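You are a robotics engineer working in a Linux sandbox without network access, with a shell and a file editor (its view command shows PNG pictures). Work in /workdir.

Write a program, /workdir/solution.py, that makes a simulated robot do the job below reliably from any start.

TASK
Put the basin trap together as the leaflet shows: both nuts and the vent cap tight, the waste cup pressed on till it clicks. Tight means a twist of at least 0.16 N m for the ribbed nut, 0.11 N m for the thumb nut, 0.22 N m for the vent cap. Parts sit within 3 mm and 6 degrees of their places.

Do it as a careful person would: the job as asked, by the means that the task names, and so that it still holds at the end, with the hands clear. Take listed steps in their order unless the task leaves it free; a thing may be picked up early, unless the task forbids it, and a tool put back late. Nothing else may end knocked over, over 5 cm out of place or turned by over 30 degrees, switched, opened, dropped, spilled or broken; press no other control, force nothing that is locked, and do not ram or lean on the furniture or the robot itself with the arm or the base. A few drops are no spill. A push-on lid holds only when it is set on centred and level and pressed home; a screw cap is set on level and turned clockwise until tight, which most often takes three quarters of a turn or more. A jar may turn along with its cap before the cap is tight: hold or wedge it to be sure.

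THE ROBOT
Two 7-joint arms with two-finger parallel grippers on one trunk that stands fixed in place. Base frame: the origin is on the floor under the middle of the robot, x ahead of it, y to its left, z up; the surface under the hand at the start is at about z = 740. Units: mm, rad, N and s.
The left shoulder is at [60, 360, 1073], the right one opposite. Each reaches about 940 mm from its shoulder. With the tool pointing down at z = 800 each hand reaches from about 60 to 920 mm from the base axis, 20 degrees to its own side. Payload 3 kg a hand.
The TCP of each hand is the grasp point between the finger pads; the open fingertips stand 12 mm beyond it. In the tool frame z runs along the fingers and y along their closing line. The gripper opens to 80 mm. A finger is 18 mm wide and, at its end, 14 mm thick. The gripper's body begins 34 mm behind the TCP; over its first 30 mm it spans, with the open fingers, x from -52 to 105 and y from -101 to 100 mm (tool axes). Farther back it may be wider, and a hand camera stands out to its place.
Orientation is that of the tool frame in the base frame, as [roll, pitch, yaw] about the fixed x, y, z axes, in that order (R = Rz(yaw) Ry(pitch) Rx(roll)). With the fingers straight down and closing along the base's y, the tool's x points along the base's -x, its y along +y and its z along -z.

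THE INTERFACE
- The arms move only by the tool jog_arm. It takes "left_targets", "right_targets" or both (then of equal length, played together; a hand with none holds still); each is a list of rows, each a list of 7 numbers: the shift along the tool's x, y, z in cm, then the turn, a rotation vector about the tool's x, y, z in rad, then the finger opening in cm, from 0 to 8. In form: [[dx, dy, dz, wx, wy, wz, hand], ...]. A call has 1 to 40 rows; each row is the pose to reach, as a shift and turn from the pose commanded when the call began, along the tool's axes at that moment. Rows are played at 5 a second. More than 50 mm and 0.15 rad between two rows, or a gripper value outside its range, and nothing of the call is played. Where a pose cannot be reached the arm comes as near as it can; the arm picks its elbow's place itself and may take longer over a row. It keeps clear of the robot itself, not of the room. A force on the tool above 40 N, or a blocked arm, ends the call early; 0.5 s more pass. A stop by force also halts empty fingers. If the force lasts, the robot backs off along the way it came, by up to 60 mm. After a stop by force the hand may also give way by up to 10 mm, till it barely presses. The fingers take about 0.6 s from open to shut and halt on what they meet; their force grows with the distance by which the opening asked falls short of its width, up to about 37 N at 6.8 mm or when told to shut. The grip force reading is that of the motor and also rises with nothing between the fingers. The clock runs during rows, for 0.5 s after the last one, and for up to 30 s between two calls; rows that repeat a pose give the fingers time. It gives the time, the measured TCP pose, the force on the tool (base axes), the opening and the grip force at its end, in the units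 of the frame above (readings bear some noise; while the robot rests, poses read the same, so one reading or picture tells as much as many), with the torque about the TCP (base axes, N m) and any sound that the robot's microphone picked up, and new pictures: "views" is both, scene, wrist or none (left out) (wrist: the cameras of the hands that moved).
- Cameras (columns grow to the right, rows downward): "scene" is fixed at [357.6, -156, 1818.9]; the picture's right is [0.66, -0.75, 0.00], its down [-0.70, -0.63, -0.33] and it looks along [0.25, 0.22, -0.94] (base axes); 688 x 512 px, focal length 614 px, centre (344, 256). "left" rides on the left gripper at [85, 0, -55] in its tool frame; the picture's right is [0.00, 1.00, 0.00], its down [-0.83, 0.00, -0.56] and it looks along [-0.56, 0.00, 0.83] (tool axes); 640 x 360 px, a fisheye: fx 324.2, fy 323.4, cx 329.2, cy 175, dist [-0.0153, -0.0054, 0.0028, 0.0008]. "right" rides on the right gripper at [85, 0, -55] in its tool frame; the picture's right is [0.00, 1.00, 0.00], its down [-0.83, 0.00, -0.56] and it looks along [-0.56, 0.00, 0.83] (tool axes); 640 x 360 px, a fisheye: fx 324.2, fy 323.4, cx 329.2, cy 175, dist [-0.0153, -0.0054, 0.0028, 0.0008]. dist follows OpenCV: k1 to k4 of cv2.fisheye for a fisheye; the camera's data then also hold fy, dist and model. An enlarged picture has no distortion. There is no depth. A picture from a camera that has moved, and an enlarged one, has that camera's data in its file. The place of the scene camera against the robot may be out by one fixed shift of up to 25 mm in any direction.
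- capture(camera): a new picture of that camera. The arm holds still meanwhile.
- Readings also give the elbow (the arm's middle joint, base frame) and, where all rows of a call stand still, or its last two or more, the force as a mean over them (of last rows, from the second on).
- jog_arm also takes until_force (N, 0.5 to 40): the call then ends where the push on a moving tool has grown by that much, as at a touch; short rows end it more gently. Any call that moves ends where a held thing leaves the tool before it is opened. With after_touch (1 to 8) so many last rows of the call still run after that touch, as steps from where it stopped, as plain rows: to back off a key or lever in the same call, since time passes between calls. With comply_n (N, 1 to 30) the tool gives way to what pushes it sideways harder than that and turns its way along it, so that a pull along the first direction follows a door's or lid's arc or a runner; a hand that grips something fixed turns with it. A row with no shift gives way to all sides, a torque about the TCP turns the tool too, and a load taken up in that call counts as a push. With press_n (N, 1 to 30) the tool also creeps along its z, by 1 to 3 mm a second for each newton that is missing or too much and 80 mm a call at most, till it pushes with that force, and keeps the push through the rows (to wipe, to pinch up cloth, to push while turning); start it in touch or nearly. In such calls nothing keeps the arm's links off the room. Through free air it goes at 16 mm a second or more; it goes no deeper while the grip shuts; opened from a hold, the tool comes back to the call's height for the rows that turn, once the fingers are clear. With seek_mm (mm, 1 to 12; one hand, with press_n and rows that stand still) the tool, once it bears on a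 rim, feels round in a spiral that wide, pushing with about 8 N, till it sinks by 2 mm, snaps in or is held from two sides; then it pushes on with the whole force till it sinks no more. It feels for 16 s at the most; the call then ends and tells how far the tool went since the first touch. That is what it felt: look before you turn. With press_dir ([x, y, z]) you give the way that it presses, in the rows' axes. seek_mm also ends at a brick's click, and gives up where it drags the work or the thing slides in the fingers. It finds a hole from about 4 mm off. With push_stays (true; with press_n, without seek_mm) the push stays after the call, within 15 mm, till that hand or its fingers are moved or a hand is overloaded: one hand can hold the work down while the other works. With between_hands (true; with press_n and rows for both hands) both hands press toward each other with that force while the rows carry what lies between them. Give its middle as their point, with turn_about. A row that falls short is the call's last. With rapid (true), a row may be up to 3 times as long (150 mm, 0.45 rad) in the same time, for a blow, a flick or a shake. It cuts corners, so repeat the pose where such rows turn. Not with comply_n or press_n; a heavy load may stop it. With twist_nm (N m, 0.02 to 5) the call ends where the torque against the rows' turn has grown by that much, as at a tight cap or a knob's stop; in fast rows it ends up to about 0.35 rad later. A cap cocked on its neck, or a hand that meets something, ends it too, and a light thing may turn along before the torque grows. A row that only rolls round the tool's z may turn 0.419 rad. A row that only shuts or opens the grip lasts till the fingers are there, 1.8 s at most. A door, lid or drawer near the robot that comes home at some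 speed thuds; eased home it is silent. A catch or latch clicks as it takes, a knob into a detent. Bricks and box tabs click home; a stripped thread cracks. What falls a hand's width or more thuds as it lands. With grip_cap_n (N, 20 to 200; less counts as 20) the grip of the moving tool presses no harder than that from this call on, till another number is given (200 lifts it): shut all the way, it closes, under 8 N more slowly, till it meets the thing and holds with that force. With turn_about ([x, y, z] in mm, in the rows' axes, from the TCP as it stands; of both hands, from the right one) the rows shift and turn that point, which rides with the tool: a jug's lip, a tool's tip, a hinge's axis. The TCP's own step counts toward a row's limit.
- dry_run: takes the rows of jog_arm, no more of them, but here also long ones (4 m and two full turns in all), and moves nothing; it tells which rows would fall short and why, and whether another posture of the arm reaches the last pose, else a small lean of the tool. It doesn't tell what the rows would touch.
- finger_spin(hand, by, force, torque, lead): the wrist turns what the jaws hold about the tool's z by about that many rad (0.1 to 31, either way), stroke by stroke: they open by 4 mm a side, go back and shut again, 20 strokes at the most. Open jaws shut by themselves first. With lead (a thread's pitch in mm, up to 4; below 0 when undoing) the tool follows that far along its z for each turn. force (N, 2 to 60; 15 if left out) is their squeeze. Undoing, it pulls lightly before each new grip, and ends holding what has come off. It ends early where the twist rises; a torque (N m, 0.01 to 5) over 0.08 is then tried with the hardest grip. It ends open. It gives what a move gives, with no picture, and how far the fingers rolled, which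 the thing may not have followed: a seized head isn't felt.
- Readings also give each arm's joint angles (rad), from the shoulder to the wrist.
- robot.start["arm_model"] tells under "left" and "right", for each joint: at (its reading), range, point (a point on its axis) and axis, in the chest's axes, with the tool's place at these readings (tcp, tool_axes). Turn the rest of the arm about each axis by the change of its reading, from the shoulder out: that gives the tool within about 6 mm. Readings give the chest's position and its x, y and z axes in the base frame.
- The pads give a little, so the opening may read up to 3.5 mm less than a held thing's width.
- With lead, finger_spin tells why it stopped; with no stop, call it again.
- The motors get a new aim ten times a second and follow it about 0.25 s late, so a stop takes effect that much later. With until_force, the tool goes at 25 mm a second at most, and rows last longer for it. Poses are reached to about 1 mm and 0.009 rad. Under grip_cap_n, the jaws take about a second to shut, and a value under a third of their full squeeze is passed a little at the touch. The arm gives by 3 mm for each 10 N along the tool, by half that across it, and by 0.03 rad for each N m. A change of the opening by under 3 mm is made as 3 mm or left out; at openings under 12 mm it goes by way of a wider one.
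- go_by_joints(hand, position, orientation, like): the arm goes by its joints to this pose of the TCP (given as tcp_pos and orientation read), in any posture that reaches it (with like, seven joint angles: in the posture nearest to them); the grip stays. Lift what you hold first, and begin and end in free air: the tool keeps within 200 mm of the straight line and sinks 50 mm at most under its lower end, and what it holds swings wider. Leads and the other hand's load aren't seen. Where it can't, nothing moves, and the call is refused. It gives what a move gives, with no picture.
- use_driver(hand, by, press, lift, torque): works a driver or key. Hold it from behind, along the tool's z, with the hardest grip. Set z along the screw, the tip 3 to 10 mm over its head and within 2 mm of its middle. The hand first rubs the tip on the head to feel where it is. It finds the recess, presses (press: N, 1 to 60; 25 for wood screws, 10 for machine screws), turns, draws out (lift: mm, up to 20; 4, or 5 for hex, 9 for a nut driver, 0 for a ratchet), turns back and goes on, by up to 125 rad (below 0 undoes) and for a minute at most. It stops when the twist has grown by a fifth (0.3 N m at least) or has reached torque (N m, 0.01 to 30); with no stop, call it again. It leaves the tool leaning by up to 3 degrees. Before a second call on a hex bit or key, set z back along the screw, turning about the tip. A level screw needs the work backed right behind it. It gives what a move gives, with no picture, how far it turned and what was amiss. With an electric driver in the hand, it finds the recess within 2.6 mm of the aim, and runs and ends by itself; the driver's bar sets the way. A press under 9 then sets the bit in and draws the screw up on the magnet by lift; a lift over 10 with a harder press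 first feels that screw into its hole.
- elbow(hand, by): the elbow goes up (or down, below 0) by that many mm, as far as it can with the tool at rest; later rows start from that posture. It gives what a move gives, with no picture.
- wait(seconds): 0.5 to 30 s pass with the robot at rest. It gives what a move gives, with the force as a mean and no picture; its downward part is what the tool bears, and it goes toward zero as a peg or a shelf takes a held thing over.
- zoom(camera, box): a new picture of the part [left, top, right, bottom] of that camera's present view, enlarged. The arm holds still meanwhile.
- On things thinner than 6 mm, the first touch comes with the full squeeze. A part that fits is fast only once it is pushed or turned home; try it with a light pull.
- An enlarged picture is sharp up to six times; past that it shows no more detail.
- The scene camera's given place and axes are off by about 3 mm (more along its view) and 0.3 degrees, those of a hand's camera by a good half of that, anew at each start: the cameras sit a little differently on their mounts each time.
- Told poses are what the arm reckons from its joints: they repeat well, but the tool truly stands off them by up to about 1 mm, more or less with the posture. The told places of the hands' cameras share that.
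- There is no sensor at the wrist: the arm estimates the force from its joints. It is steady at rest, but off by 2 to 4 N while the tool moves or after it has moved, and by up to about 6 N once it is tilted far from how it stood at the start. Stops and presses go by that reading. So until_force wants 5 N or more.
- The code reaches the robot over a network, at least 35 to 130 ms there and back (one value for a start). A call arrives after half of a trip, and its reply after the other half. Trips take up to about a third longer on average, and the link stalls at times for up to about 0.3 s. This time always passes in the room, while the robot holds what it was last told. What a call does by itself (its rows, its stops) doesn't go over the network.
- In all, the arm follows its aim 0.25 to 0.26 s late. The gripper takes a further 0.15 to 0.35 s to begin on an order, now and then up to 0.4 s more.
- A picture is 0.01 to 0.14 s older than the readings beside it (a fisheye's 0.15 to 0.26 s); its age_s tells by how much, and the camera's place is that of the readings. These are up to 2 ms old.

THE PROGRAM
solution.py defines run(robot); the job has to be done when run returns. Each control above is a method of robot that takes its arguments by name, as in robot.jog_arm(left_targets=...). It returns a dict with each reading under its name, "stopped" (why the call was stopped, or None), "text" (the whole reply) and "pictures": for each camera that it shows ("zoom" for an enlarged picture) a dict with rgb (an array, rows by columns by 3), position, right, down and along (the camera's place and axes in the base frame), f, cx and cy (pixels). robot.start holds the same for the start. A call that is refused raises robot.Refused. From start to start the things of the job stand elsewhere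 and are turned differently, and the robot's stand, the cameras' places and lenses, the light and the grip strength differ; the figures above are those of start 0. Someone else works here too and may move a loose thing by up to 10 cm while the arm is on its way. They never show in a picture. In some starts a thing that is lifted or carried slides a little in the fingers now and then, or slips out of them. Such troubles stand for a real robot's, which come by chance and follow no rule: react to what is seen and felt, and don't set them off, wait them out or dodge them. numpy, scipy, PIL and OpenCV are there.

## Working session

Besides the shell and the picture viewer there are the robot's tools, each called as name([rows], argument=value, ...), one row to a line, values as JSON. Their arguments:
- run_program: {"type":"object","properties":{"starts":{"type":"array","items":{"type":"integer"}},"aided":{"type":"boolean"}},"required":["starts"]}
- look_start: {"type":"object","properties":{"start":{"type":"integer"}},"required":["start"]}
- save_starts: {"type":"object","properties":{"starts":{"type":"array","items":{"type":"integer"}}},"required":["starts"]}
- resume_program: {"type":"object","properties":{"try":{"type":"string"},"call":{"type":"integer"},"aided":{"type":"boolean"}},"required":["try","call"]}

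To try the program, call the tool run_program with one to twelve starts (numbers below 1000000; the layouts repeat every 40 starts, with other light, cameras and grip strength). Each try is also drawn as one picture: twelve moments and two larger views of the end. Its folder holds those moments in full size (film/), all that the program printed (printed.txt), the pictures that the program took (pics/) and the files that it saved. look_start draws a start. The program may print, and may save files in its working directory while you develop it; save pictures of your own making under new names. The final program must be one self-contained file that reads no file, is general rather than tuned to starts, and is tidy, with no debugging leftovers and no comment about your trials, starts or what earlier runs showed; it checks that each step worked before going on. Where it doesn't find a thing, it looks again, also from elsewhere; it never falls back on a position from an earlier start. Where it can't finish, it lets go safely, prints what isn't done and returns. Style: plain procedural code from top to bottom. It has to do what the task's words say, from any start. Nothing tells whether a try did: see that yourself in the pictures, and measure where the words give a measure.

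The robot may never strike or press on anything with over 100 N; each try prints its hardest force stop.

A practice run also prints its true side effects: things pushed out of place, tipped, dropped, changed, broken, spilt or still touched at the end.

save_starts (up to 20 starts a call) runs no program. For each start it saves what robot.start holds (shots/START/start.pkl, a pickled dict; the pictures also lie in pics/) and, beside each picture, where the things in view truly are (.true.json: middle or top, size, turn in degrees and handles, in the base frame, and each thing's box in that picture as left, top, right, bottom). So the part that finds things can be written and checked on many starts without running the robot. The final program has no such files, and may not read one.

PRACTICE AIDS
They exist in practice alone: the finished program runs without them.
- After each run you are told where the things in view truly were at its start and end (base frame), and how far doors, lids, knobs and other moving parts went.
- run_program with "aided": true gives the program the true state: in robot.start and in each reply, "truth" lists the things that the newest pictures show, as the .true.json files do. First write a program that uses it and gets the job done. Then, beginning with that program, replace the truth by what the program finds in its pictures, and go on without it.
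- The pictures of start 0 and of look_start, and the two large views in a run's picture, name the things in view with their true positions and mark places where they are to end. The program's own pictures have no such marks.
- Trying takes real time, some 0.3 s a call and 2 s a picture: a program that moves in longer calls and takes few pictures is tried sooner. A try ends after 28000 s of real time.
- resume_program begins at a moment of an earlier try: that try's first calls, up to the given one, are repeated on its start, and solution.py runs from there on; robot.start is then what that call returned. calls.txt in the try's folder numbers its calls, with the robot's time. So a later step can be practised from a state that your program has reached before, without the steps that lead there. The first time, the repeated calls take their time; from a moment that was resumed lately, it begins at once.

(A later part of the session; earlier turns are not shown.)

```bash
cd /workdir && cat src/70_take.py
```

```text
# ---------------------------------------------------------------- taking and putting down

LEANS = np.linspace(-1.5, 0.8, 24)


def wall_span(name):
    """From where to where, as radii, a pair of flat pads holds a ring's wall."""
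    return np.sqrt(BORE[name] ** 2 - 64), RADIUS[name]


def grip_width(name, axis, closing):
    """How wide a part, or a ring's wall, is between pads that close along this line."""
    if name in RINGS or upright(name, axis):
        return GRIP[name][1]
    skew = abs(axis @ closing)
    square = np.sqrt(1.0001 - skew ** 2)
    return min(2 * RADIUS[name] * square + HEIGHT[name] * skew, (2 * RADIUS[name] + 24 * skew) / square)


def open_for(name, axis=UP, closing=None):
    """How far the jaws stand open to go round a part or a ring's wall."""
    if name in RINGS:
        return np.ptp(wall_span(name)) + (9 if upright(name, axis) else 14)
    return min(grip_width(name, axis, closing) + (15 if upright(name, axis) else 22), 80)


def on_neck(name, foot):
    rim = PARTS[STEPS[name].neck][0]
    return np.linalg.norm((foot - rim)[:2]) < 25 and foot[2] > rim[2] - 45


def neck_and_parts(name):
    """The neck of a part and all parts that go on it."""
    return [STEPS[name].neck] + [other for other in STEPS if STEPS[other].neck == STEPS[name].neck]


def grip_place(name, foot, axis, axes, aside=0.0, lift=0.0, high=True):
    """Where the tool holds a part when it has these axes.

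    A tilted ring is taken at its higher or its lower side; where it has caught on a neck, the fingertips stay over that."""
    pointing, closing, stands, caught = axes[:, 2], axes[:, 1], upright(name, axis), on_neck(name, foot)
    up = axis if stands and name not in RINGS else UP
    lowest = FINGERTIP * -(pointing @ up) + 9 * np.linalg.norm(np.cross(pointing, up))
    if name in RINGS:
        side = closing if (stands or closing[:2] @ axis[:2] < 0) == high else -closing
        foot = foot + unit(side - axis * (side @ axis)) * np.mean(wall_span(name)) + 3 * side * (not (high or stands))
    if stands:
        shift = aside * axes[:, 0] - 4 * pointing
        return foot + axis * GRIP[name][0] + up * (lowest + lift - shift @ up) + shift
    if name in RINGS:
        at = foot - pointing * (GRIP[name][0] + FINGERTIP) + aside * axes[:, 0]
        return at + UP * caught * max(PARTS[STEPS[name].neck][0][2] + STEPS[name].set_on + 2.5 + lowest - at[2], 0)
    at, z = foot + axis * WAIST[name] - 3 * pointing + aside * axes[:, 0], hull_points(name, foot, axis)[:, 2]
    return np.r_[at[:2], max(at[2], z.min() + 1.5 + lift + lowest, z.max() - 30)]


def surroundings(name, foot, axis, parts):
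    """The heights of what may be in the way of a grip on a part, and the level that it lies on.

    Low things that the part leans on are made a little smaller, since the fingers have to come close to them."""
    if on_neck(name, foot):
        field = heights(parts, neck_and_parts(name))
        return np.where(field < PARTS[STEPS[name].neck][0][2] + 1, np.float32(TABLE), field), TABLE
    field = heights(parts, [name])
    if name in RINGS or upright(name, axis):
        under_it = (np.linalg.norm(GRID - foot[:2], axis=-1) < RADIUS[name] + 3) & (field < TABLE + 18)
        field = np.where(under_it, np.maximum(-widened(-field, 6) - 4, TABLE), field)
    return field, min(ground(foot), hull_points(name, foot, axis)[:, 2].min() + 3)


def grips(hand, name, foot, axis, parts, leans, shift=(0, 0), skew=0.0, high=True):
    """The choices of gripping a part that lies among these other parts: so many mm aside and higher than is best;
    from all round, or so far askew of the way in which the part is tilted."""
    yaws, stands = easy_yaw(hand, foot) + np.linspace(-2.5, 2.5, 51 if len(leans) == 1 else 31), upright(name, axis)
    all_round = stands or not on_its_side(axis) or (name in RINGS and not (on_neck(name, foot) or skew))
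    if not all_round:
        yaws = np.arctan2(axis[1], axis[0]) + np.array([0, np.pi]) + (skew or np.pi / 2 * (name in RINGS))
    frames = np.array([tool_axes(yaw, lean) for lean in leans for yaw in yaws])
    if grip_width(name, axis, frames[0][:, 1]) > 70:
        return []
    if name in RINGS and all_round and high and not stands:
        frames = np.vstack([swing(UP, unit(axis * share + UP * (1 - share))) @ frames for share in np.linspace(0, 1, 5)])
    elif name not in RINGS and stands:
        frames = swing(UP, axis) @ frames
    ats = np.array([grip_place(name, foot, axis, axes, *shift, high) for axes in frames])
    field, floor = surroundings(name, foot, axis, parts)
    merits = ease(hand, ats, frames, tool_points(open_for(name, axis, frames[0][:, 1]) + 4), field, floor)
    merits -= 6 * (1 - share_in_view(hand, ats + UP * 30, frames, hull_points(name, foot, axis)[::7], field))
    merits -= abs(shift[0]) / 2 + min(shift[1] / 2, 3)
    merits -= 15 * (1 + frames[..., 2] @ axis) if name in RINGS else 4 * np.abs(frames[:, 2, 0])
    for at, closing in MISSED:
        merits -= 5 * (np.linalg.norm(ats - at, axis=1) < 15) * (np.abs(frames[..., 1] @ closing) > 0.8)
    behind = ((hull_points(name, foot, axis) - ats[:, None]) @ frames)[..., 2].min(1) < 2.5 - PALM
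    return [Pose(hand, *choice) for choice in zip(ats[~behind], frames[~behind], merits[~behind])]


def any_grips(name, parts):
    """All grips that the hands can get on a part when the parts lie as given; the easiest come last."""
    (foot, axis), few = parts[name], (-0.6, -0.4, -0.2, 0, 0.2, 0.4)
    if on_neck(name, foot):
        ways = [([0], (0, 0))]
    elif name in RINGS:
        ways = [(few + (-0.8, 0.6, 0.8), (0, 0), 0, high) for high in (True, False)]
        ways += [(LEANS, (aside, 0), skew) for aside in (-6, 0, 6) for skew in (-0.02, 0.02) if tilt_of(axis) > 0.5]
    elif upright(name, axis):
        ways = [(LEANS, (0, 0)), *[(few + (-0.1, 0.1), (aside, 4)) for aside in (-6, -3, 0, 3, 6)]]
    else:
        tall = np.ptp(hull_points(name, foot, axis)[:, 2]) > 30
        ways = [(LEANS, (0, 0)), ([0], (-6, 0)), ([0], (6, 0))] + [([0], (0, 12))] * int(tall)
        ways += [(few, (0, 0), skew) for skew in np.radians(range(-75, 91, 15)) if skew and on_its_side(axis)]
    choices = [grip for hand in ARMS for way in ways for grip in grips(hand, name, foot, axis, parts, *way)]
    return sorted((grip for grip in choices if grip.ease >= 0), key=lambda grip: grip.ease)


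def over_neck(hand, name, parts, side=1):
    """The choices of holding a part where it is set on. A ring is held at this side of it, tipped at first and then level.

    An arm is stretched to its last few millimetres only where the other one would be, too."""
    rim, field = PARTS[STEPS[name].neck][0], heights(parts, neck_and_parts(name))
    at = rim + UP * (STEPS[name].set_on + GRIP[name][0] + FINGERTIP + 8 * (name in RINGS))
    spare = min(max(within_reach(each, at, tool_axes(0))[1] for each in ARMS) - 6, 7)
    if name not in RINGS:
        return poses_over(hand, at, tool_points(open_for(name)), field, rim[2], spare)
    aside = side * np.mean(wall_span(name))
    poses = poses_over(hand, at, tool_points(40), field, rim[2], spare, aside)
    frames = np.array([pose.axes for pose in poses]) @ turn([-side * HOOK[name], 0, 0])
    tipped = ease(hand, at + aside * frames[..., 1], frames, tool_points(40), field, rim[2], spare)
    return [pose._replace(ease=min(pose.ease, other)) for pose, other in zip(poses, tipped)]


def straight_grip(name, foot, axis, parts):
    """The easiest grip from straight above by a hand that also gets to the part's neck, if the part can be set on so."""
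    options = []
    for hand in ARMS:
        there = easiest(over_neck(hand, name, parts))
        if there and (upright(name, axis) or name in RINGS):
            options += [grip._replace(ease=min(grip.ease, there.ease) + 0.3 * max(grip.ease, there.ease))
                        for grip in grips(hand, name, foot, axis, parts, [0])
                        if grip.ease >= 0 and grip.axes[:, 2] @ axis < -0.92]
    return easiest(options)


def hold_of(name, foot, axis, at, axes):
    """How a part would sit in the tool, and its rims as they lie when it is taken. The pads mostly turn a ring square."""
    holds = {'name': name, 'foot': (foot - at) @ axes, 'axis': axis @ axes, 'width': grip_width(name, axis, axes[:, 1]),
             'as taken': (hull_points(name, foot, axis) - at) @ axes}
    if name in RINGS and not upright(name, axis):
        holds['foot'] = np.array([0, np.copysign(np.mean(wall_span(name)), holds['foot'][1]), FINGERTIP + GRIP[name][0]])
        holds['axis'] = unit(holds['axis'] * [1, 0, 1] - 0.05 * UP)
    return holds


def aim_at(robot, name, grip):
    """Looks at a part from over a grip, and gives the grip as it suits the part's true place."""
    foot, axis = PARTS[name]
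    fit = measure(robot, grip.hand, name, foot, axis, sideways=9, depth=4.5, tilt=0 if level(axis) else 0.2, above=-99)
    if fit.share < 0.62:
        raise forget(name)
    yaw = turn(UP * (np.arctan2(*fit.axis[1::-1]) - np.arctan2(*axis[1::-1])) * on_its_side(axis))
    middle, eye = middle_of(name, foot, axis), hand_camera(grip.hand)['position']
    sight = middle_of(name, fit.foot, fit.axis) - eye
    seen = eye + sight * (middle[2] - eye[2]) / sight[2]
    PARTS[name] = seen + yaw @ (foot - middle), yaw @ axis
    return grip._replace(at=seen + yaw @ (grip.at - middle), axes=yaw @ grip.axes)


def take(robot, name, grip):
    """Grips a part and lifts it."""
    hand, arm, axis = grip.hand, ARMS[grip.hand], PARTS[name][1]
    over = max(hull_points(name, *PARTS[name])[:, 2].max() + FINGERTIP + 18 - grip.at[2], 25)
    opening = open_for(name, axis, grip.axes[:, 1])
    travel(robot, hand, grip.at + UP * over, grip.axes, opening)
    _, at, axes, _ = aim_at(robot, name, grip)
    move(robot, hand, at + UP * (over - 12), axes, rest=1)
    if name in RINGS:
        stopped = move(robot, hand, at - UP * 5, axes, step=4, until_force=5)
        touched = arm['at'][2] + GRIP[name][0] - at[2] if stopped else 0
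        at = at + UP * touched
        clear = touched < 3.5 and not move(robot, hand, at, axes, rest=2)
    else:
        move(robot, hand, at, axes, step=5, rest=2, until_force=8)
        clear = arm['at'][2] < at[2] + 2.5
    if clear:
        move(robot, hand, at, axes, 0, rest=4, grip_cap_n=20 if name in RINGS else 200)
    gripped = abs(arm['width'] - GRIP[name][1]) < 2.6 if name in RINGS or upright(name, axis) else arm['width'] > 4
    if not (clear and gripped):
        move(robot, hand, opening=opening, rest=3)
        move(robot, hand, at + UP * over, axes, step=8)
        MISSED.append((at, axes[:, 1]))
        raise forget(name)
    arm['holds'] = dict(hold_of(name, *PARTS.pop(name), arm['at'], arm['axes']), width=arm['width'])
    if move(robot, hand, at + UP * 25, axes, step=8, until_force=15 if on_neck(name, at) else None):
        LAST_SEEN[name] = at
        let_go(robot, hand, over)
        raise Trouble(f'the {TITLE[name]} is stuck')


def check_load(robot, hand):
    """Measures how a part sits in the fingers."""
    arm, holds = ARMS[hand], ARMS[hand]['holds']
    for reach, tilt in ((3, 0.12), (10, 0.5)):
        fit = measure(robot, hand, holds['name'], *load_pose(hand), sideways=reach, depth=reach, tilt=tilt)
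        if fit.share > 0.65:
            holds.update(foot=(fit.foot - arm['at']) @ arm['axes'], axis=fit.axis @ arm['axes'])
            return
    raise Trouble(f"the {TITLE[holds['name']]} is not to be made out in the fingers")


def loosen(robot, hand):
    """Opens the jaws by only as much as frees a thin ring, and rubs it off the inner finger, where it may cling.

    On a neck the hand goes from side to side for that, on the table down."""
    arm = ARMS[hand]
    at, axes, foot = arm['aim'], arm['axes'], load_pose(hand)[0]
    name, arm['holds'] = arm['holds']['name'], None
    move(robot, hand, at, axes, GRIP[name][1] + 3.6, rest=6)
    if on_neck(name, foot):
        follow(robot, hand, [(at + axes[:, 0] * 1.3 * side, axes) for side in (1, 1, -1, -1, 1, 1, -1, -1, 0)])
    else:
        move(robot, hand, at - UP * 6, axes, step=2, until_force=6)


def let_go(robot, hand, rise):
    """Opens the jaws a little and draws the hand up by so many mm. A finger inside the gasket keeps off the cup's stud."""
    arm, holds = ARMS[hand], ARMS[hand]['holds']
    at, axes, name = arm['at'], arm['axes'], holds and holds['name']
    if HOOK.get(name):
        loosen(robot, hand)
    arm['holds'] = None
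    move(robot, hand, at, axes, RELEASE.get(name, arm['width'] + 13), rest=6)
    if name == 'gasket':
        at = at - axes[:, 1] * np.sign(holds['foot'][1])
        move(robot, hand, at, axes)
    move(robot, hand, at + UP * rise, axes, step=8)


def room_on_table(field):
    """For each cell, how far it is to the table's edge or to anything that stands on it."""
    table = cv2.morphologyEx(BARE.astype(np.uint8), cv2.MORPH_CLOSE, np.ones((25, 25), np.uint8)) > 0
    free = table & (field <= TABLE)
    return cv2.distanceTransform(np.pad(free, 1).astype(np.uint8), cv2.DIST_L2, 3)[1:-1, 1:-1] * CELL


def free_spots(name, near):
    """Places on the bare table with room for a part and the fingers round it; the nearest and handiest come first."""
    room_round = room_on_table(heights(PARTS, [name]))[::10, ::10]
    wide = room_round > RADIUS[name] + 40
    spots, rim = GRID[::10, ::10][wide], PARTS[STEPS[name].neck][0]
    cost = (np.linalg.norm(spots - near[:2], axis=1) + 2 * np.linalg.norm(spots - rim[:2] + [150, 0], axis=1)
            - 3 * np.minimum(room_round[wide], 110))
    return [np.r_[spot, TABLE] for spot in spots[np.argsort(cost)]]


def landing(holds, lean):
    """For a held part that is put down at this lean: the height of the tool over the table, and how badly it turns out."""
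    name, axes = holds['name'], tool_axes(0, lean)
    part = (hull_points(name, holds['foot'], holds['axis']) @ axes[2]).min()
    height = max(-part, FINGERTIP * np.cos(lean) + 9 * abs(np.sin(lean)) + 1, 6 - (HAND @ axes[2]).min())
    tilt = round(np.degrees(tilt_of(axes @ holds['axis'])))
    rests = RESTS[name][np.clip([tilt, tilt - 8, tilt + 8], 0, 180)]
    return height, 30 * rests.max() + 12 * abs(np.radians(tilt) - rests[0]) + 1.5 * (height + part) + abs(lean)


def stand(hand, holds, spot, lean):
    """The best pose at this lean in which a hand puts a part on a spot.

    A part that stays on its side is laid with its top toward the robot, where the hand can lean furthest over it."""
    frames = np.array([tool_axes(easy_yaw(hand, spot) + yaw, lean) for yaw in np.linspace(-2.4, 2.4, 17)])
    ats = spot + UP * landing(holds, lean)[0] - frames @ middle_of(holds['name'], holds['foot'], holds['axis']) * [1, 1, 0]
    merits = ease(hand, ats + UP, frames, tool_points(holds['width'] + 15, holds), heights(PARTS, [holds['name']]), TABLE)
    merits += (merits >= 0) * 8 * (1 - (frames @ holds['axis'])[:, 0])
    return easiest(Pose(hand, *choice) for choice in zip(ats, frames, merits))


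def put_down(robot, down):
    """Puts the part that a hand holds on the table."""
    arm, name = ARMS[down.hand], ARMS[down.hand]['holds']['name']
    travel(robot, down.hand, down.at + UP * 20, down.axes)
    move(robot, down.hand, down.at - UP * 5, down.axes, step=4, until_force=6)
    foot, axis = load_pose(down.hand)
    let_go(robot, down.hand, max(hull_points(name, foot, axis)[:, 2].max() + 30 - arm['at'][2], 25))
    PARTS[name] = np.r_[foot[:2], TABLE], UP
    if tilt_of(axis) > 0.3:
        LAST_SEEN[name] = middle_of(name, foot, axis)


def way_to_shove(name, parts):
    """A pose behind a fallen part's end, and the stroke from there that slides it to where it can be gripped; or None."""
    (foot, axis), field = parts[name], heights(parts, [name])
    middle, yaw, half = middle_of(name, foot, axis), np.arctan2(axis[1], axis[0]), HEIGHT[name] / 2
    frames = np.array([tool_axes(yaw + side * np.pi / 2, lean) for side in (-1, 1) for lean in np.arange(-3, 4) / 5] * 3)
    under = np.r_[middle[:2], TABLE + 3] + UP * (FINGERTIP * -frames[:, 2, 2:] + 9 * np.abs(frames[:, 2, :1]))
    under += np.repeat([0, -0.7, 0.7], 14)[:, None] * RADIUS[name] * leaning(np.pi / 2, yaw + np.pi / 2)
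    for length in range(40, 281, 40) if on_its_side(axis) and name not in RINGS else ():
        for way in (leaning(np.pi / 2, yaw), -leaning(np.pi / 2, yaw)):
            ats, steps = under - way * (half + 32), np.arange(0, length + 1, 20)[:, None] * way
            there = (grip for hand in ARMS for grip in grips(hand, name, foot + way * (length - 25), axis, parts, LEANS))
            if room_on_table(field)[cells_of(middle + half * way + steps)].min() > 5 and easiest(there):
                merits = {hand: np.min([ease(hand, ats + step, frames, tool_points(0), field, TABLE) for step in steps], 0)
                          for hand in ARMS}
                pose = easiest(Pose(hand, *choice) for hand in ARMS for choice in zip(ats, frames, merits[hand]))
                if pose:
                    return pose, steps[-1]


def shove(robot, name):
    """Slides a fallen part lengthwise with the back of a finger. Tells whether a way to do so was found."""
    way = way_to_shove(name, PARTS)
    if way:
        (hand, at, axes, _), stroke = way
        travel(robot, hand, at + UP * 20, axes, 0)
        if not move(robot, hand, at, axes, step=5, until_force=8):
            move(robot, hand, at + stroke, axes, step=4, until_force=10)
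        PARTS[name] = PARTS[name][0] + (ARMS[hand]['at'] - at) * [1, 1, 0], PARTS[name][1]
        LAST_SEEN[name] = middle_of(name, *PARTS[name])
        move(robot, hand, ARMS[hand]['at'] + 10 * (UP - unit(stroke)), axes, step=5)
    return bool(way)


def push_leaflet(robot, place):
    """Makes room at a place just before the leaflet: slides the nearer end of it back a little, but only once."""
    middle, yaw = FIXTURES['leaflet']
    x, y, _ = (place - middle) @ turn(UP * yaw)
    if 'leaflet' in PUSHED or x < -230 or abs(y) > 280:
        return False
    ways = [(placed('leaflet', [-118, np.copysign(end, y), 40]), tool_axes(yaw + skew, lean))
            for end in (190, 170) for skew in (-0.5, 0, 0.5) for lean in (0.2, 0.35, 0.5)]
    (ats, frames), push, poses = (np.array(column) for column in zip(*ways)), turn(UP * yaw) @ [78, 0, 0], []
    for hand in ARMS:
        before = ease(hand, ats, frames, tool_points(0), heights(PARTS), TABLE)
        after = ease(hand, ats + push, frames, tool_points(0), heights(PARTS, ['leaflet']), TABLE)
        poses += [Pose(hand, *choice) for choice in zip(ats, frames, np.minimum(before, after))]
    pose = easiest(poses)
    if not pose:
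        return False
    travel(robot, pose.hand, pose.at, pose.axes, 0)
    PUSHED.append('leaflet')
    move(robot, pose.hand, pose.at + push, pose.axes, step=4, until_force=12)
    move(robot, pose.hand, pose.at, pose.axes, step=10)
    views = look_at(robot, placed('leaflet', [(-96, -170, 0), (-96, 170, 0)])[:, :2].tolist())
    FIXTURES['leaflet'] = find_fixture(views, 'leaflet', np.linalg.norm(GRID - middle[:2], axis=-1) < 60)[:2]
    return True


def ways_to_bring(name):
    """Grips on a part, each with a lean at which to put it down, and what that costs; the cheapest come first."""
    best = {(grip.hand, *np.round(PARTS[name][1] @ grip.axes, 2)): grip for grip in any_grips(name, PARTS)}
    ways = []
    for grip in best.values():
        holds = hold_of(name, *PARTS[name], grip.at, grip.axes)
        askew = abs(holds['axis'][1])
        leans = LEANS if askew < 0.1 else [-np.arcsin(grip.axes[2, 0])]
        for cost, lean in sorted((landing(holds, lean)[1], lean) for lean in leans)[:2]:
            ways.append((cost + 8 * askew - grip.ease / 2, grip, holds, lean))
    return sorted(ways, key=lambda way: way[0])


def cost_of_next_round(name, spot, axis):
    """How badly the next round turns out at best, for a part that is let go on this spot with this axis."""
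    axis = leaning(RESTS[name][round(np.degrees(tilt_of(axis)))], np.arctan2(axis[1], axis[0]))
    if name in RINGS or not on_its_side(axis):
        return 0
    foot = laid(name, spot, axis)
    choices = [grip for hand in ARMS for grip in grips(hand, name, foot, axis, PARTS, LEANS[::2]) if grip.ease >= 0]
    holds = [hold_of(name, foot, axis, grip.at, grip.axes) for grip in choices]
    return min((landing(hold, lean)[1] for hold in holds for lean in LEANS[::3]), default=80)


def bring(robot, name, later):
    """Puts a part more upright if it has fallen, and on a spot where it can be taken from straight above,
    also once the parts stand as in later. Tells whether a way to do so was found."""
    ways, plans = ways_to_bring(name), []
    handy = (spot for spot in free_spots(name, PARTS[name][0])[:60] if straight_grip(name, spot, UP, later))
    spots = [spot for _, spot in zip(range(8), handy)] if ways else []
    for cost, grip, holds, lean in ways[:60]:
        for k, spot in enumerate(spots):
            down = stand(grip.hand, holds, spot, lean)
            if down:
                more = cost_of_next_round(name, spot, down.axes @ holds['axis'])
                plans.append((cost + k - down.ease / 2 + more / 2, grip, spot, lean, down))
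        if len(plans) > (0 if upright(name, PARTS[name][1]) else 60):
            break
    if plans:
        cost, grip, spot, lean, down = min(plans, key=lambda plan: plan[0])
        take(robot, name, grip)
        put_down(robot, stand(grip.hand, ARMS[grip.hand]['holds'], spot, lean) or down)
    return bool(plans)


def make_room(robot, name):
    """Moves a part that no hand can grip, or else a neighbour that is in the way, or the leaflet. Tells whether it did."""
    middle, rest = middle_of(name, *PARTS[name]), dict(PARTS)
    if shove(robot, name):
        return True
    gaps = {other: np.linalg.norm(PARTS[other][0] - middle) for other in STEPS
            if other in PARTS and other not in (name, *MOUNTED)}
    for other in sorted((other for other in gaps if gaps[other] < 140 + HEIGHT[name]), key=gaps.get):
        del rest[other]
        if (any_grips(name, rest) or way_to_shove(name, rest)) and bring(robot, other, PARTS):
            return True
    return push_leaflet(robot, middle)


def get_at(robot, name, later):
    """The grip on a part from straight above that is open once the parts stand as in later.

    A part that has fallen or stands badly is first put right."""
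    for _ in range(7):
        if name in LAST_SEEN:
            search(robot, name)
        grip = straight_grip(name, *PARTS[name], {**PARTS, **later})
        if grip:
            return grip
        if not (bring(robot, name, {**PARTS, **later}) or make_room(robot, name)):
            LAST_SEEN[name] = middle_of(name, *PARTS[name])
            break
    raise Trouble(f'no hand gets at the {TITLE[name]}')


def clear_away(robot):
    """Puts whatever a hand still holds on the table."""
    for hand, arm in ARMS.items():
        if arm['holds']:
            lean = min(LEANS, key=lambda lean: landing(arm['holds'], lean)[1])
            downs = (stand(hand, arm['holds'], spot, lean) for spot in free_spots(arm['holds']['name'], arm['at'])[:60])
            down = next(filter(None, downs), None)
            if not down:
                raise Trouble(f"there is no room to put the {TITLE[arm['holds']['name']]} down")
            put_down(robot, down)
```

```bash
cd /workdir; cat src/10_shapes.py src/20_fit.py
```

```text
"""Puts the basin trap together as the leaflet shows. Units: mm, rad, N."""
from collections import namedtuple

import cv2
import numpy as np
from scipy.optimize import least_squares, linear_sum_assignment
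from scipy.spatial.transform import Rotation

UP = np.array([0.0, 0.0, 1.0])
TABLE = 740.0
CHANCE = np.random.default_rng(0)


# ---------------------------------------------------------------- the parts

def ring_profile(inner, outer, height, inner_bevel, outer_bevel):
    a, b = inner_bevel, outer_bevel
    return [(inner + a, 0), (outer - b, 0), (outer, b), (outer, height - b), (outer - b, height),
            (inner + a, height), (inner, height - a), (inner, a)]


# Every part is round. Its half section is a list of (radius, height over its foot).
# The two necks of the trap body count their heights from their rims.
PROFILE = {
    'pipe': [(13.35, 0), (15, 0), (15.95, 1), (15.95, 56.1), (16, 56.1), (16, 62), (15.95, 62), (15.95, 84),
             (15, 85), (13.35, 85)],
    'washer': ring_profile(16.5, 20.65, 8, 1.0, 0.8),
    'nut': [(22.7, 0), (25.9, 0), (25.9, 23.8), (24.7, 25), (16.75, 25), (16.75, 22.5), (21.4, 22.5), (21.4, 1.3)],
    'ring': ring_profile(18.55, 23.4, 5, 1.3, 1.3),
    'seat': [(0, 0), (10.8, 0), (12, 1.2), (12, 14.3), (15.95, 14.3), (15.95, 22), (14.95, 23), (9.65, 23), (8.45, 21.8),
             (8.45, 3), (0, 3)],
    'float': [(0, 0), (7.1, 0), (8, 0.9), (8, 15), (7.1, 15.9), (6, 15.9), (6, 31.8), (5.15, 32.7), (0, 32.7)],
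    'cap': [(19.65, 0), (22.75, 0), (22.75, 39.5), (21.5, 40.8), (0, 40.8), (0, 38), (18.4, 38), (18.4, 1.25)],
    'cup': [(16.5, 0), (20.4, 0), (20.4, 35.8), (28.3, 35.8), (28.3, 39.2), (20.4, 39.2), (20.4, 43.3), (19.4, 44.3),
            (17.35, 44.3), (17.35, 26), (4.5, 26), (4.5, 42.7), (3, 42.7), (3, 66.5), (2, 67.5), (0, 67.5), (0, 22),
            (16.5, 22)],
    'gasket': ring_profile(20.9, 28.3, 6, 1.0, 0.4),
    'strainer': [(3.6, 0), (28.3, 0), (28.3, 2), (27.3, 3), (8, 3), (8, 11), (3.6, 11)],
    'thumb': [(4.35, 0), (11.85, 0), (12.35, 0.6), (12.35, 11), (11.35, 12), (3.7, 12), (3.35, 11.65), (3.35, 1)],
    'cover': [(15, 0), (16.4, 0), (17.15, 0.8), (17.15, 11.6), (26.9, 11.6), (26.9, 16.25), (18, 18.8), (9, 20.4), (0, 21),
              (0, 11.6), (13.5, 11.6), (13.5, 1.5)],
    'inlet': [(16.4, -40), (20.85, -40), (20.85, -1), (19.85, 0), (17.9, 0), (16.4, -1.5)],
    'vent': [(12.5, -45), (20.85, -45), (20.85, -22), (23.35, -22), (23.35, -18), (17.95, -18), (17.95, -1.2),
             (16.75, 0), (13.7, 0), (12.5, -1.2)],
}
RADIUS = {name: max(r for r, z in section) for name, section in PROFILE.items()}
BORE = {name: min(r for r, z in section) for name, section in PROFILE.items()}
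HEIGHT = {name: max(z for r, z in section) for name, section in PROFILE.items()}
RINGS = ('washer', 'ring', 'gasket')
TITLE = {'pipe': 'inlet pipe', 'washer': 'blue washer', 'nut': 'ribbed nut', 'ring': 'red ring', 'seat': 'valve seat',
         'float': 'valve float', 'cap': 'vent cap', 'cup': 'waste cup', 'gasket': 'black gasket', 'strainer': 'strainer',
         'thumb': 'thumb nut', 'cover': 'drain cover', 'inlet': 'inlet neck', 'vent': 'vent neck'}

# The leaflet's steps in their order. Each gives the part's neck and what it is aimed at, then three heights of its
# foot over the neck's rim: where it is clear of everything, where the hand brings it, and where it ends.
Step = namedtuple('Step', 'neck guide clear set_on home')
STEPS = {
    'pipe': Step('inlet', 'inlet', 0, -30.5, -30.5),
    'washer': Step('inlet', 'pipe', 54.5, 52.5, 0),
    'nut': Step('inlet', 'pipe', 54.5, -4.5, -13.5),
    'ring': Step('vent', 'vent', 0, -1.2, -18),
    'seat': Step('vent', 'vent', 0, -14.3, -14.3),
    'float': Step('vent', 'seat', 8.7, -11.5, -11),
    'cap': Step('vent', 'seat', 22.5, -2.4, -12),
    'cup': Step('inlet', 'pipe', 54.5, 36.4, 35.1),
    'gasket': Step('inlet', 'cup', 102.6, 78, 74.3),
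    'strainer': Step('inlet', 'cup', 102.6, 80.4, 80.4),
    'thumb': Step('inlet', 'cup', 102.6, 96.7, 91.8),
    'cover': Step('inlet', 'thumb', 104, 92, 92),
}
# The height of the fingertips over a part's foot and the opening that the jaws then read. Rings are held by their wall.
GRIP = {'pipe': (62, 31.2), 'washer': (1.6, 5), 'nut': (17, 50.7), 'ring': (1.4, 5.5), 'seat': (15.5, 31.2),
        'float': (22, 10.6), 'cap': (22, 45.5), 'cup': (28, 55.6), 'gasket': (1.4, 7.8), 'strainer': (4, 14.8),
        'thumb': (2.2, 23.6), 'cover': (5, 52.4)}
# A part that has fallen over is gripped where it is widest, so far over its foot.
WAIST = {'pipe': 60, 'nut': 15, 'seat': 18, 'float': 14, 'cap': 22, 'cup': 37.5, 'strainer': 3, 'thumb': 9, 'cover': 13.5}
# The twist to which the threads are turned (N m), well over what counts as tight, and their pitch.
THREADS = {'nut': (0.3, 3), 'cap': (0.36, 3), 'thumb': (0.2, 1)}
# A ring is tipped by so much as it goes on, so that its far side hooks over first.
HOOK = {'washer': 0.11, 'ring': 0.11, 'gasket': 0.0}
# The jaws open so far to let go of a ring.
RELEASE = {'washer': 18, 'ring': 17, 'gasket': 13}
FINGERTIP = 12.3
PALM = 34.0


def steps_before(name):
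    return list(STEPS)[:list(STEPS).index(name)]


# ---------------------------------------------------------------- geometry

def unit(v):
    return v / np.maximum(np.linalg.norm(v, axis=-1, keepdims=True), 1e-9)


def turn(vector):
    return Rotation.from_rotvec(vector).as_matrix()


def angle_between(a, b):
    return float(np.arccos(np.clip(a @ b, -1, 1)))


def swing(a, b):
    """The shortest turn that takes the direction a to b."""
    normal = np.cross(a, b)
    if np.linalg.norm(normal) < 1e-6:
        normal = np.cross(a, [0.6, 0.8, 0.0])
    return turn(unit(normal) * angle_between(a, b))


def circle(radius, height, count):
    a = (np.arange(count) + 0.5) * 2 * np.pi / count
    return np.c_[radius * np.cos(a), radius * np.sin(a), np.full(count, float(height))]


def hull_points(name, foot, axis, above=-99):
    """Points on the rims of a part that stands with its foot and axis as given."""
    local = np.vstack([circle(r, max(z, above), 20) for r, z in PROFILE[name]])
    return foot + local @ swing(UP, axis).T


def skin(name):
    """Circles on a part's surface, about a millimetre apart."""
    section = np.array(PROFILE[name], float)
    return np.array([circle(*(a + (b - a) * s), 20) for a, b in zip(section, np.roll(section, -1, 0))
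                     for s in np.arange(0, 1, 1 / np.ceil(np.linalg.norm(b - a)))])


SKIN = {name: skin(name) for name in PROFILE}


def resting_tilts(name):
    """For each degree of tilt, the tilt (rad) at which a part comes to rest when it is let go so on the table."""
    rims, tilts = SKIN[name][:, 0], np.radians(np.arange(181))
    radii = np.hypot(rims[:, 0], rims[:, 1])
    moments = cv2.moments(np.float32(PROFILE[name]))
    middle = moments['m11'] / moments['m10']
    height = (np.outer(np.sin(tilts), radii) + np.outer(np.cos(tilts), middle - rims[:, 2])).max(1)
    lower = np.array([max(k - 3, 0) + height[max(k - 3, 0):k + 4].argmin() for k in range(181)])
    for _ in range(7):
        lower = lower[lower]
    return tilts[lower]


RESTS = {name: resting_tilts(name) for name in STEPS}


def tilt_of(axis):
    return angle_between(axis, UP)


def upright(name, axis):
    """Tells whether a part stands straight enough to be gripped in the usual way."""
    return tilt_of(axis) < (0.15 if name in RINGS else 0.45)


def on_its_side(axis):
    return np.hypot(*axis[:2]) > 0.15


def level(axis):
    return abs(axis[2]) > np.cos(0.04)


def leaning(tilt, towards):
    """The axis of a part that is tilted so far in this direction."""
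    return np.array([np.sin(tilt) * np.cos(towards), np.sin(tilt) * np.sin(towards), np.cos(tilt)])


def middle_of(name, foot, axis):
    return foot + axis * HEIGHT[name] / 2


def project(picture, points):
    """The pixels at which a picture shows points of the base frame."""
    d = (points - picture['position']) @ np.array([picture['right'], picture['down'], picture['along']]).T
    x, y, z = d[..., 0], d[..., 1], d[..., 2]
    if picture.get('model') == 'fisheye':
        r = np.maximum(np.hypot(x, y), 1e-6)
        t = np.arctan2(r, z)
        scale = t * np.polyval([*picture['dist'][::-1], 1], t * t) / r
    else:
        scale = 1 / np.maximum(z, 1e-3)
    return np.stack([picture['cx'] - 0.5 + picture['f'] * x * scale,
                     picture['cy'] - 0.5 + picture.get('fy', picture['f']) * y * scale], -1)


def paint_hull(mask, picture, points):
    if ((points - picture['position']) @ picture['along']).min() > 1 or picture.get('model') == 'fisheye':
        pixels = np.clip(project(picture, points), -5000, 5000).round().astype(np.int32)
        cv2.fillConvexPoly(mask, cv2.convexHull(pixels), 1)


# ---------------------------------------------------------------- measuring a part by its edges

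# A measured pose, the share of the part's outline that lies on edges of the picture, and how much more of all its
# edges is borne out than not.
Fit = namedtuple('Fit', 'foot axis share support')


def in_sight(points, eye, stack):
    """Which points are seen from eye past a stack of parts, each given by its name and the height of its foot."""
    section = np.zeros((3200, 320), np.uint8)
    for name, height in stack:
        cv2.fillPoly(section, [np.round((np.array(PROFILE[name]) + [0, height + 160]) * 10).astype(np.int32)], 1)
    section = cv2.erode(section, np.ones((3, 3), np.uint8))
    rays = points[:, None] + unit(eye - points)[:, None] * np.geomspace(0.3, 90, 160)[:, None]
    rows = np.clip((rays[..., 2] + 160.05) * 10, 0, 3199).astype(int)
    columns = np.clip((np.hypot(rays[..., 0], rays[..., 1]) + 0.05) * 10, 0, 319).astype(int)
    return ~section[rows, columns].any(1)


def visible_edges(name, eye, above, stack):
    """Points, tangents and weights of the edges seen from eye, in the part's frame. Outlines weigh 1, creases less."""
    section = np.array(PROFILE[name], float)
    points, tangents, weights = [], [], []
    for i, (r, z) in enumerate(section):
        r_next, z_next = section[(i + 1) % len(section)]
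        sides = unit(np.array([section[i] - section[i - 1], [r_next - r, z_next - z]]))
        if r > 1 and sides[0] @ sides[1] < 0.95:
            radial = circle(1, 0, int(24 + 2.5 * r))
            rim = radial * r + UP * z
            facing = [((radial * dz - UP * dr) * (eye - rim)).sum(1) > 0 for dr, dz in sides]
            convex = sides[0, 0] * sides[1, 1] > sides[0, 1] * sides[1, 0]
            keep = facing[0] | facing[1] if convex else facing[0] & facing[1]
            points.append(rim[keep])
            tangents.append(np.cross(UP, radial)[keep])
            weights.append(np.where(facing[0] ^ facing[1], 1.0, 0.4 if convex else 0.15)[keep])
        if r > 1 and r_next == r and z_next - z > 4 and np.hypot(*eye[:2]) > r + 1:
            heights = np.arange(z + 1, z_next - 0.5, 1.5)
            for sign in (-1, 1):
                a = np.arctan2(eye[1], eye[0]) + sign * np.arccos(r / np.hypot(*eye[:2]))
                points.append([r * np.cos(a), r * np.sin(a), 0] + np.outer(heights, UP))
                tangents.append(np.tile(UP, (len(heights), 1)))
                weights.append(np.full(len(heights), 0.15 if name in ('nut', 'cap', 'thumb', 'inlet', 'vent') else 1.0))
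    points, tangents, weights = np.vstack(points), np.vstack(tangents), np.concatenate(weights)
    keep = in_sight(points, eye, [(name, 0), *stack]) & (points[:, 2] >= above)
    return points[keep], tangents[keep], weights[keep]


def edge_maps(rgb):
    """The smoothed picture; for twelve directions, how clearly each pixel lies on an edge across it (0 to 1); the grain."""
    smooth = cv2.GaussianBlur(np.sqrt(rgb.astype(np.float32)) * 16, (0, 0), 1.1)
    gx, gy = cv2.Sobel(smooth, -1, 1, 0) / 8, cv2.Sobel(smooth, -1, 0, 1) / 8
    xx, xy, yy = (cv2.GaussianBlur(m.sum(2), (0, 0), 0.8) for m in (gx * gx, gx * gy, gy * gy))
    grain = float(np.median(np.sqrt(xx + yy)))
    across = [np.sqrt(np.abs(xx * c * c + 2 * xy * c * s + yy * s * s))
              for c, s in ((float(np.cos(a)), float(np.sin(a))) for a in np.arange(12) * np.pi / 12)]
    clear = [np.maximum(across[k] - across[(k + 6) % 12] - 0.6 * grain, 0) for k in range(12)]
    return smooth, [m / (m + 1.0 + grain) for m in clear], grain


def spread_maps(maps, width):
    """The edge maps with their edges widened by so many pixels, and how many times smaller they are made."""
    shrink = max(1, int(width / 1.5))
    size = 2 * int(width * 0.6) + 1
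    wide = [cv2.dilate(m, np.ones((size, size), np.uint8))[::shrink, ::shrink] for m in maps]
    return np.array([np.pad(cv2.GaussianBlur(m, (0, 0), 0.6 * width / shrink), 1) for m in wide]), shrink


def fit_part(picture, name, foot, axis=UP, sideways=6.0, depth=4.0, tilt=0.0, above=-12, stack=()):
    """Lays a part's edges over those of an enlarged picture, searching so far round the given pose."""
    if 'edges' not in picture:
        picture['edges'] = edge_maps(picture['rgb'])
    smooth, maps, grain = picture['edges']
    hidden = np.pad(picture['hidden'][3:-3, 3:-3], 3, constant_values=1)
    limit = np.array(hidden.shape[::-1]) - 1
    frame = swing(UP, axis)
    top = foot + axis * HEIGHT[name]
    sight = swing(UP, unit(top - picture['position']))
    px_per_mm = picture['f'] / ((top - picture['position']) @ picture['along'])
    span = np.array([sideways, sideways, depth, tilt, tilt])
    lever = max(RADIUS[name], 0.5 * (HEIGHT[name] - max(above, 0)))
    per_mm = np.array([1, 1, np.linalg.norm(top - picture['position']) / lever, 1.5 / lever, 1.5 / lever])

    def poses(x):
        return top + x[:, :3] @ sight.T, frame @ turn(np.c_[x[:, 3:], np.zeros(len(x))])

    def pixels(x, points):
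        tops, frames = poses(x)
        return project(picture, tops[:, None] + (points - UP * HEIGHT[name]) @ frames.transpose(0, 2, 1))

    def edges(x):
        tops, frames = poses(x[None])
        eye = (picture['position'] - tops[0]) @ frames[0] + UP * HEIGHT[name]
        points, tangents, weights = visible_edges(name, eye, above, stack)
        at = pixels(x[None], points)[0]
        normals = unit(pixels(x[None], points + 0.1 * tangents)[0] - at)[:, ::-1] * [1, -1]
        u, v = np.clip(at.round(), 0, limit).astype(int).T
        keep = hidden[v, u] == 0
        return points[keep], normals[keep], weights[keep]

    def scores(x, seen, spread):
        (points, normals, weights), (wide, shrink) = seen, spread
        bins = np.round(np.arctan2(normals[:, 1], normals[:, 0]) * 12 / np.pi).astype(int) % 12
        at = np.clip(pixels(x, points) / shrink + 1.5, 0, np.array(wide.shape[:0:-1]) - 1).astype(int)
        return wide[bins, at[..., 1], at[..., 0]] @ weights / max(weights.sum(), 1)

    def snap(x, seen, reach):
        points, normals, weights = seen
        at = pixels(x[None], points)[0]
        steps = np.arange(-reach - 1.5, reach + 1.6, 0.5)
        line = (at[:, None] + normals[:, None] * steps[:, None]).astype(np.float32)
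        along = normals[:, None, ::-1].astype(np.float32) * np.float32([1, -1])
        colours = sum(cv2.remap(smooth, line + k * along, None, cv2.INTER_LINEAR) for k in (-4, -2, 0, 2, 4)) / 5
        slope = np.linalg.norm(colours[:, 4:] - colours[:, :-4], axis=2) / 2
        before, here, after = slope[:, :-2], slope[:, 1:-1], slope[:, 2:]
        peaks = np.where((here >= before) & (here > after), here, 0)
        pick = np.arange(len(at)), (peaks * np.exp(-(steps[3:-3] / reach) ** 2)).argmax(1)
        shift = steps[3:-3][pick[1]] + 0.25 * (after - before)[pick] / np.maximum((2 * here - before - after)[pick], 1e-6)
        clear = np.clip(peaks[pick] / (0.5 + grain) - 0.7, 0, 1)
        return at + normals * np.where(clear > 0, shift, 0)[:, None], clear

    random = np.random.default_rng(0)
    cloud = random.uniform(-1, 1, (2500, 5)) * span * random.choice([0.3, 1, 1], (2500, 5))
    best = np.zeros(5)
    for blur in (1.6, 0.8, 0.4, 0.2, 0.1):
        if blur > 0.4 and (span / per_mm).max() < 3 * blur:
            continue
        spread = spread_maps(maps, max(blur * px_per_mm, 1.0))
        for _ in range(3):
            seen = edges(best)
            if len(seen[0]) < 15:
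                return Fit(foot, axis, 0.0, -99.0)
            leaders = cloud[np.argsort(-scores(cloud, seen, spread))[:30]]
            best = leaders[0]
            noise = random.normal(0, 1, (600, 5)) * np.minimum(blur * per_mm, span / 2)
            noise *= random.choice([0.3, 0.7, 1.5], (600, 1))
            cloud = np.clip(np.vstack([leaders, np.tile(leaders, (20, 1)) + noise]), -1.2 * span, 1.2 * span)
    seen = points, normals, weights = edges(best)
    if len(points) < 15:
        return Fit(foot, axis, 0.0, -99.0)
    for reach in (2.5, 2.0, 1.5):
        found, clear = snap(best, seen, reach)

        def misses(y):
            return np.r_[((pixels((y * span)[None], points)[0] - found) * normals).sum(1) * np.sqrt(weights) * clear, y]

        best = least_squares(misses, best / np.maximum(span, 1e-9), loss='soft_l1', f_scale=0.5).x * span
    tops, frames = poses(best[None])
    axis, clear = frames[0][:, 2], snap(best, seen, 2.0)[1]
    return Fit(tops[0] - axis * HEIGHT[name], axis, np.average(clear, weights=weights ** 3), weights @ (clear - 0.6))
```

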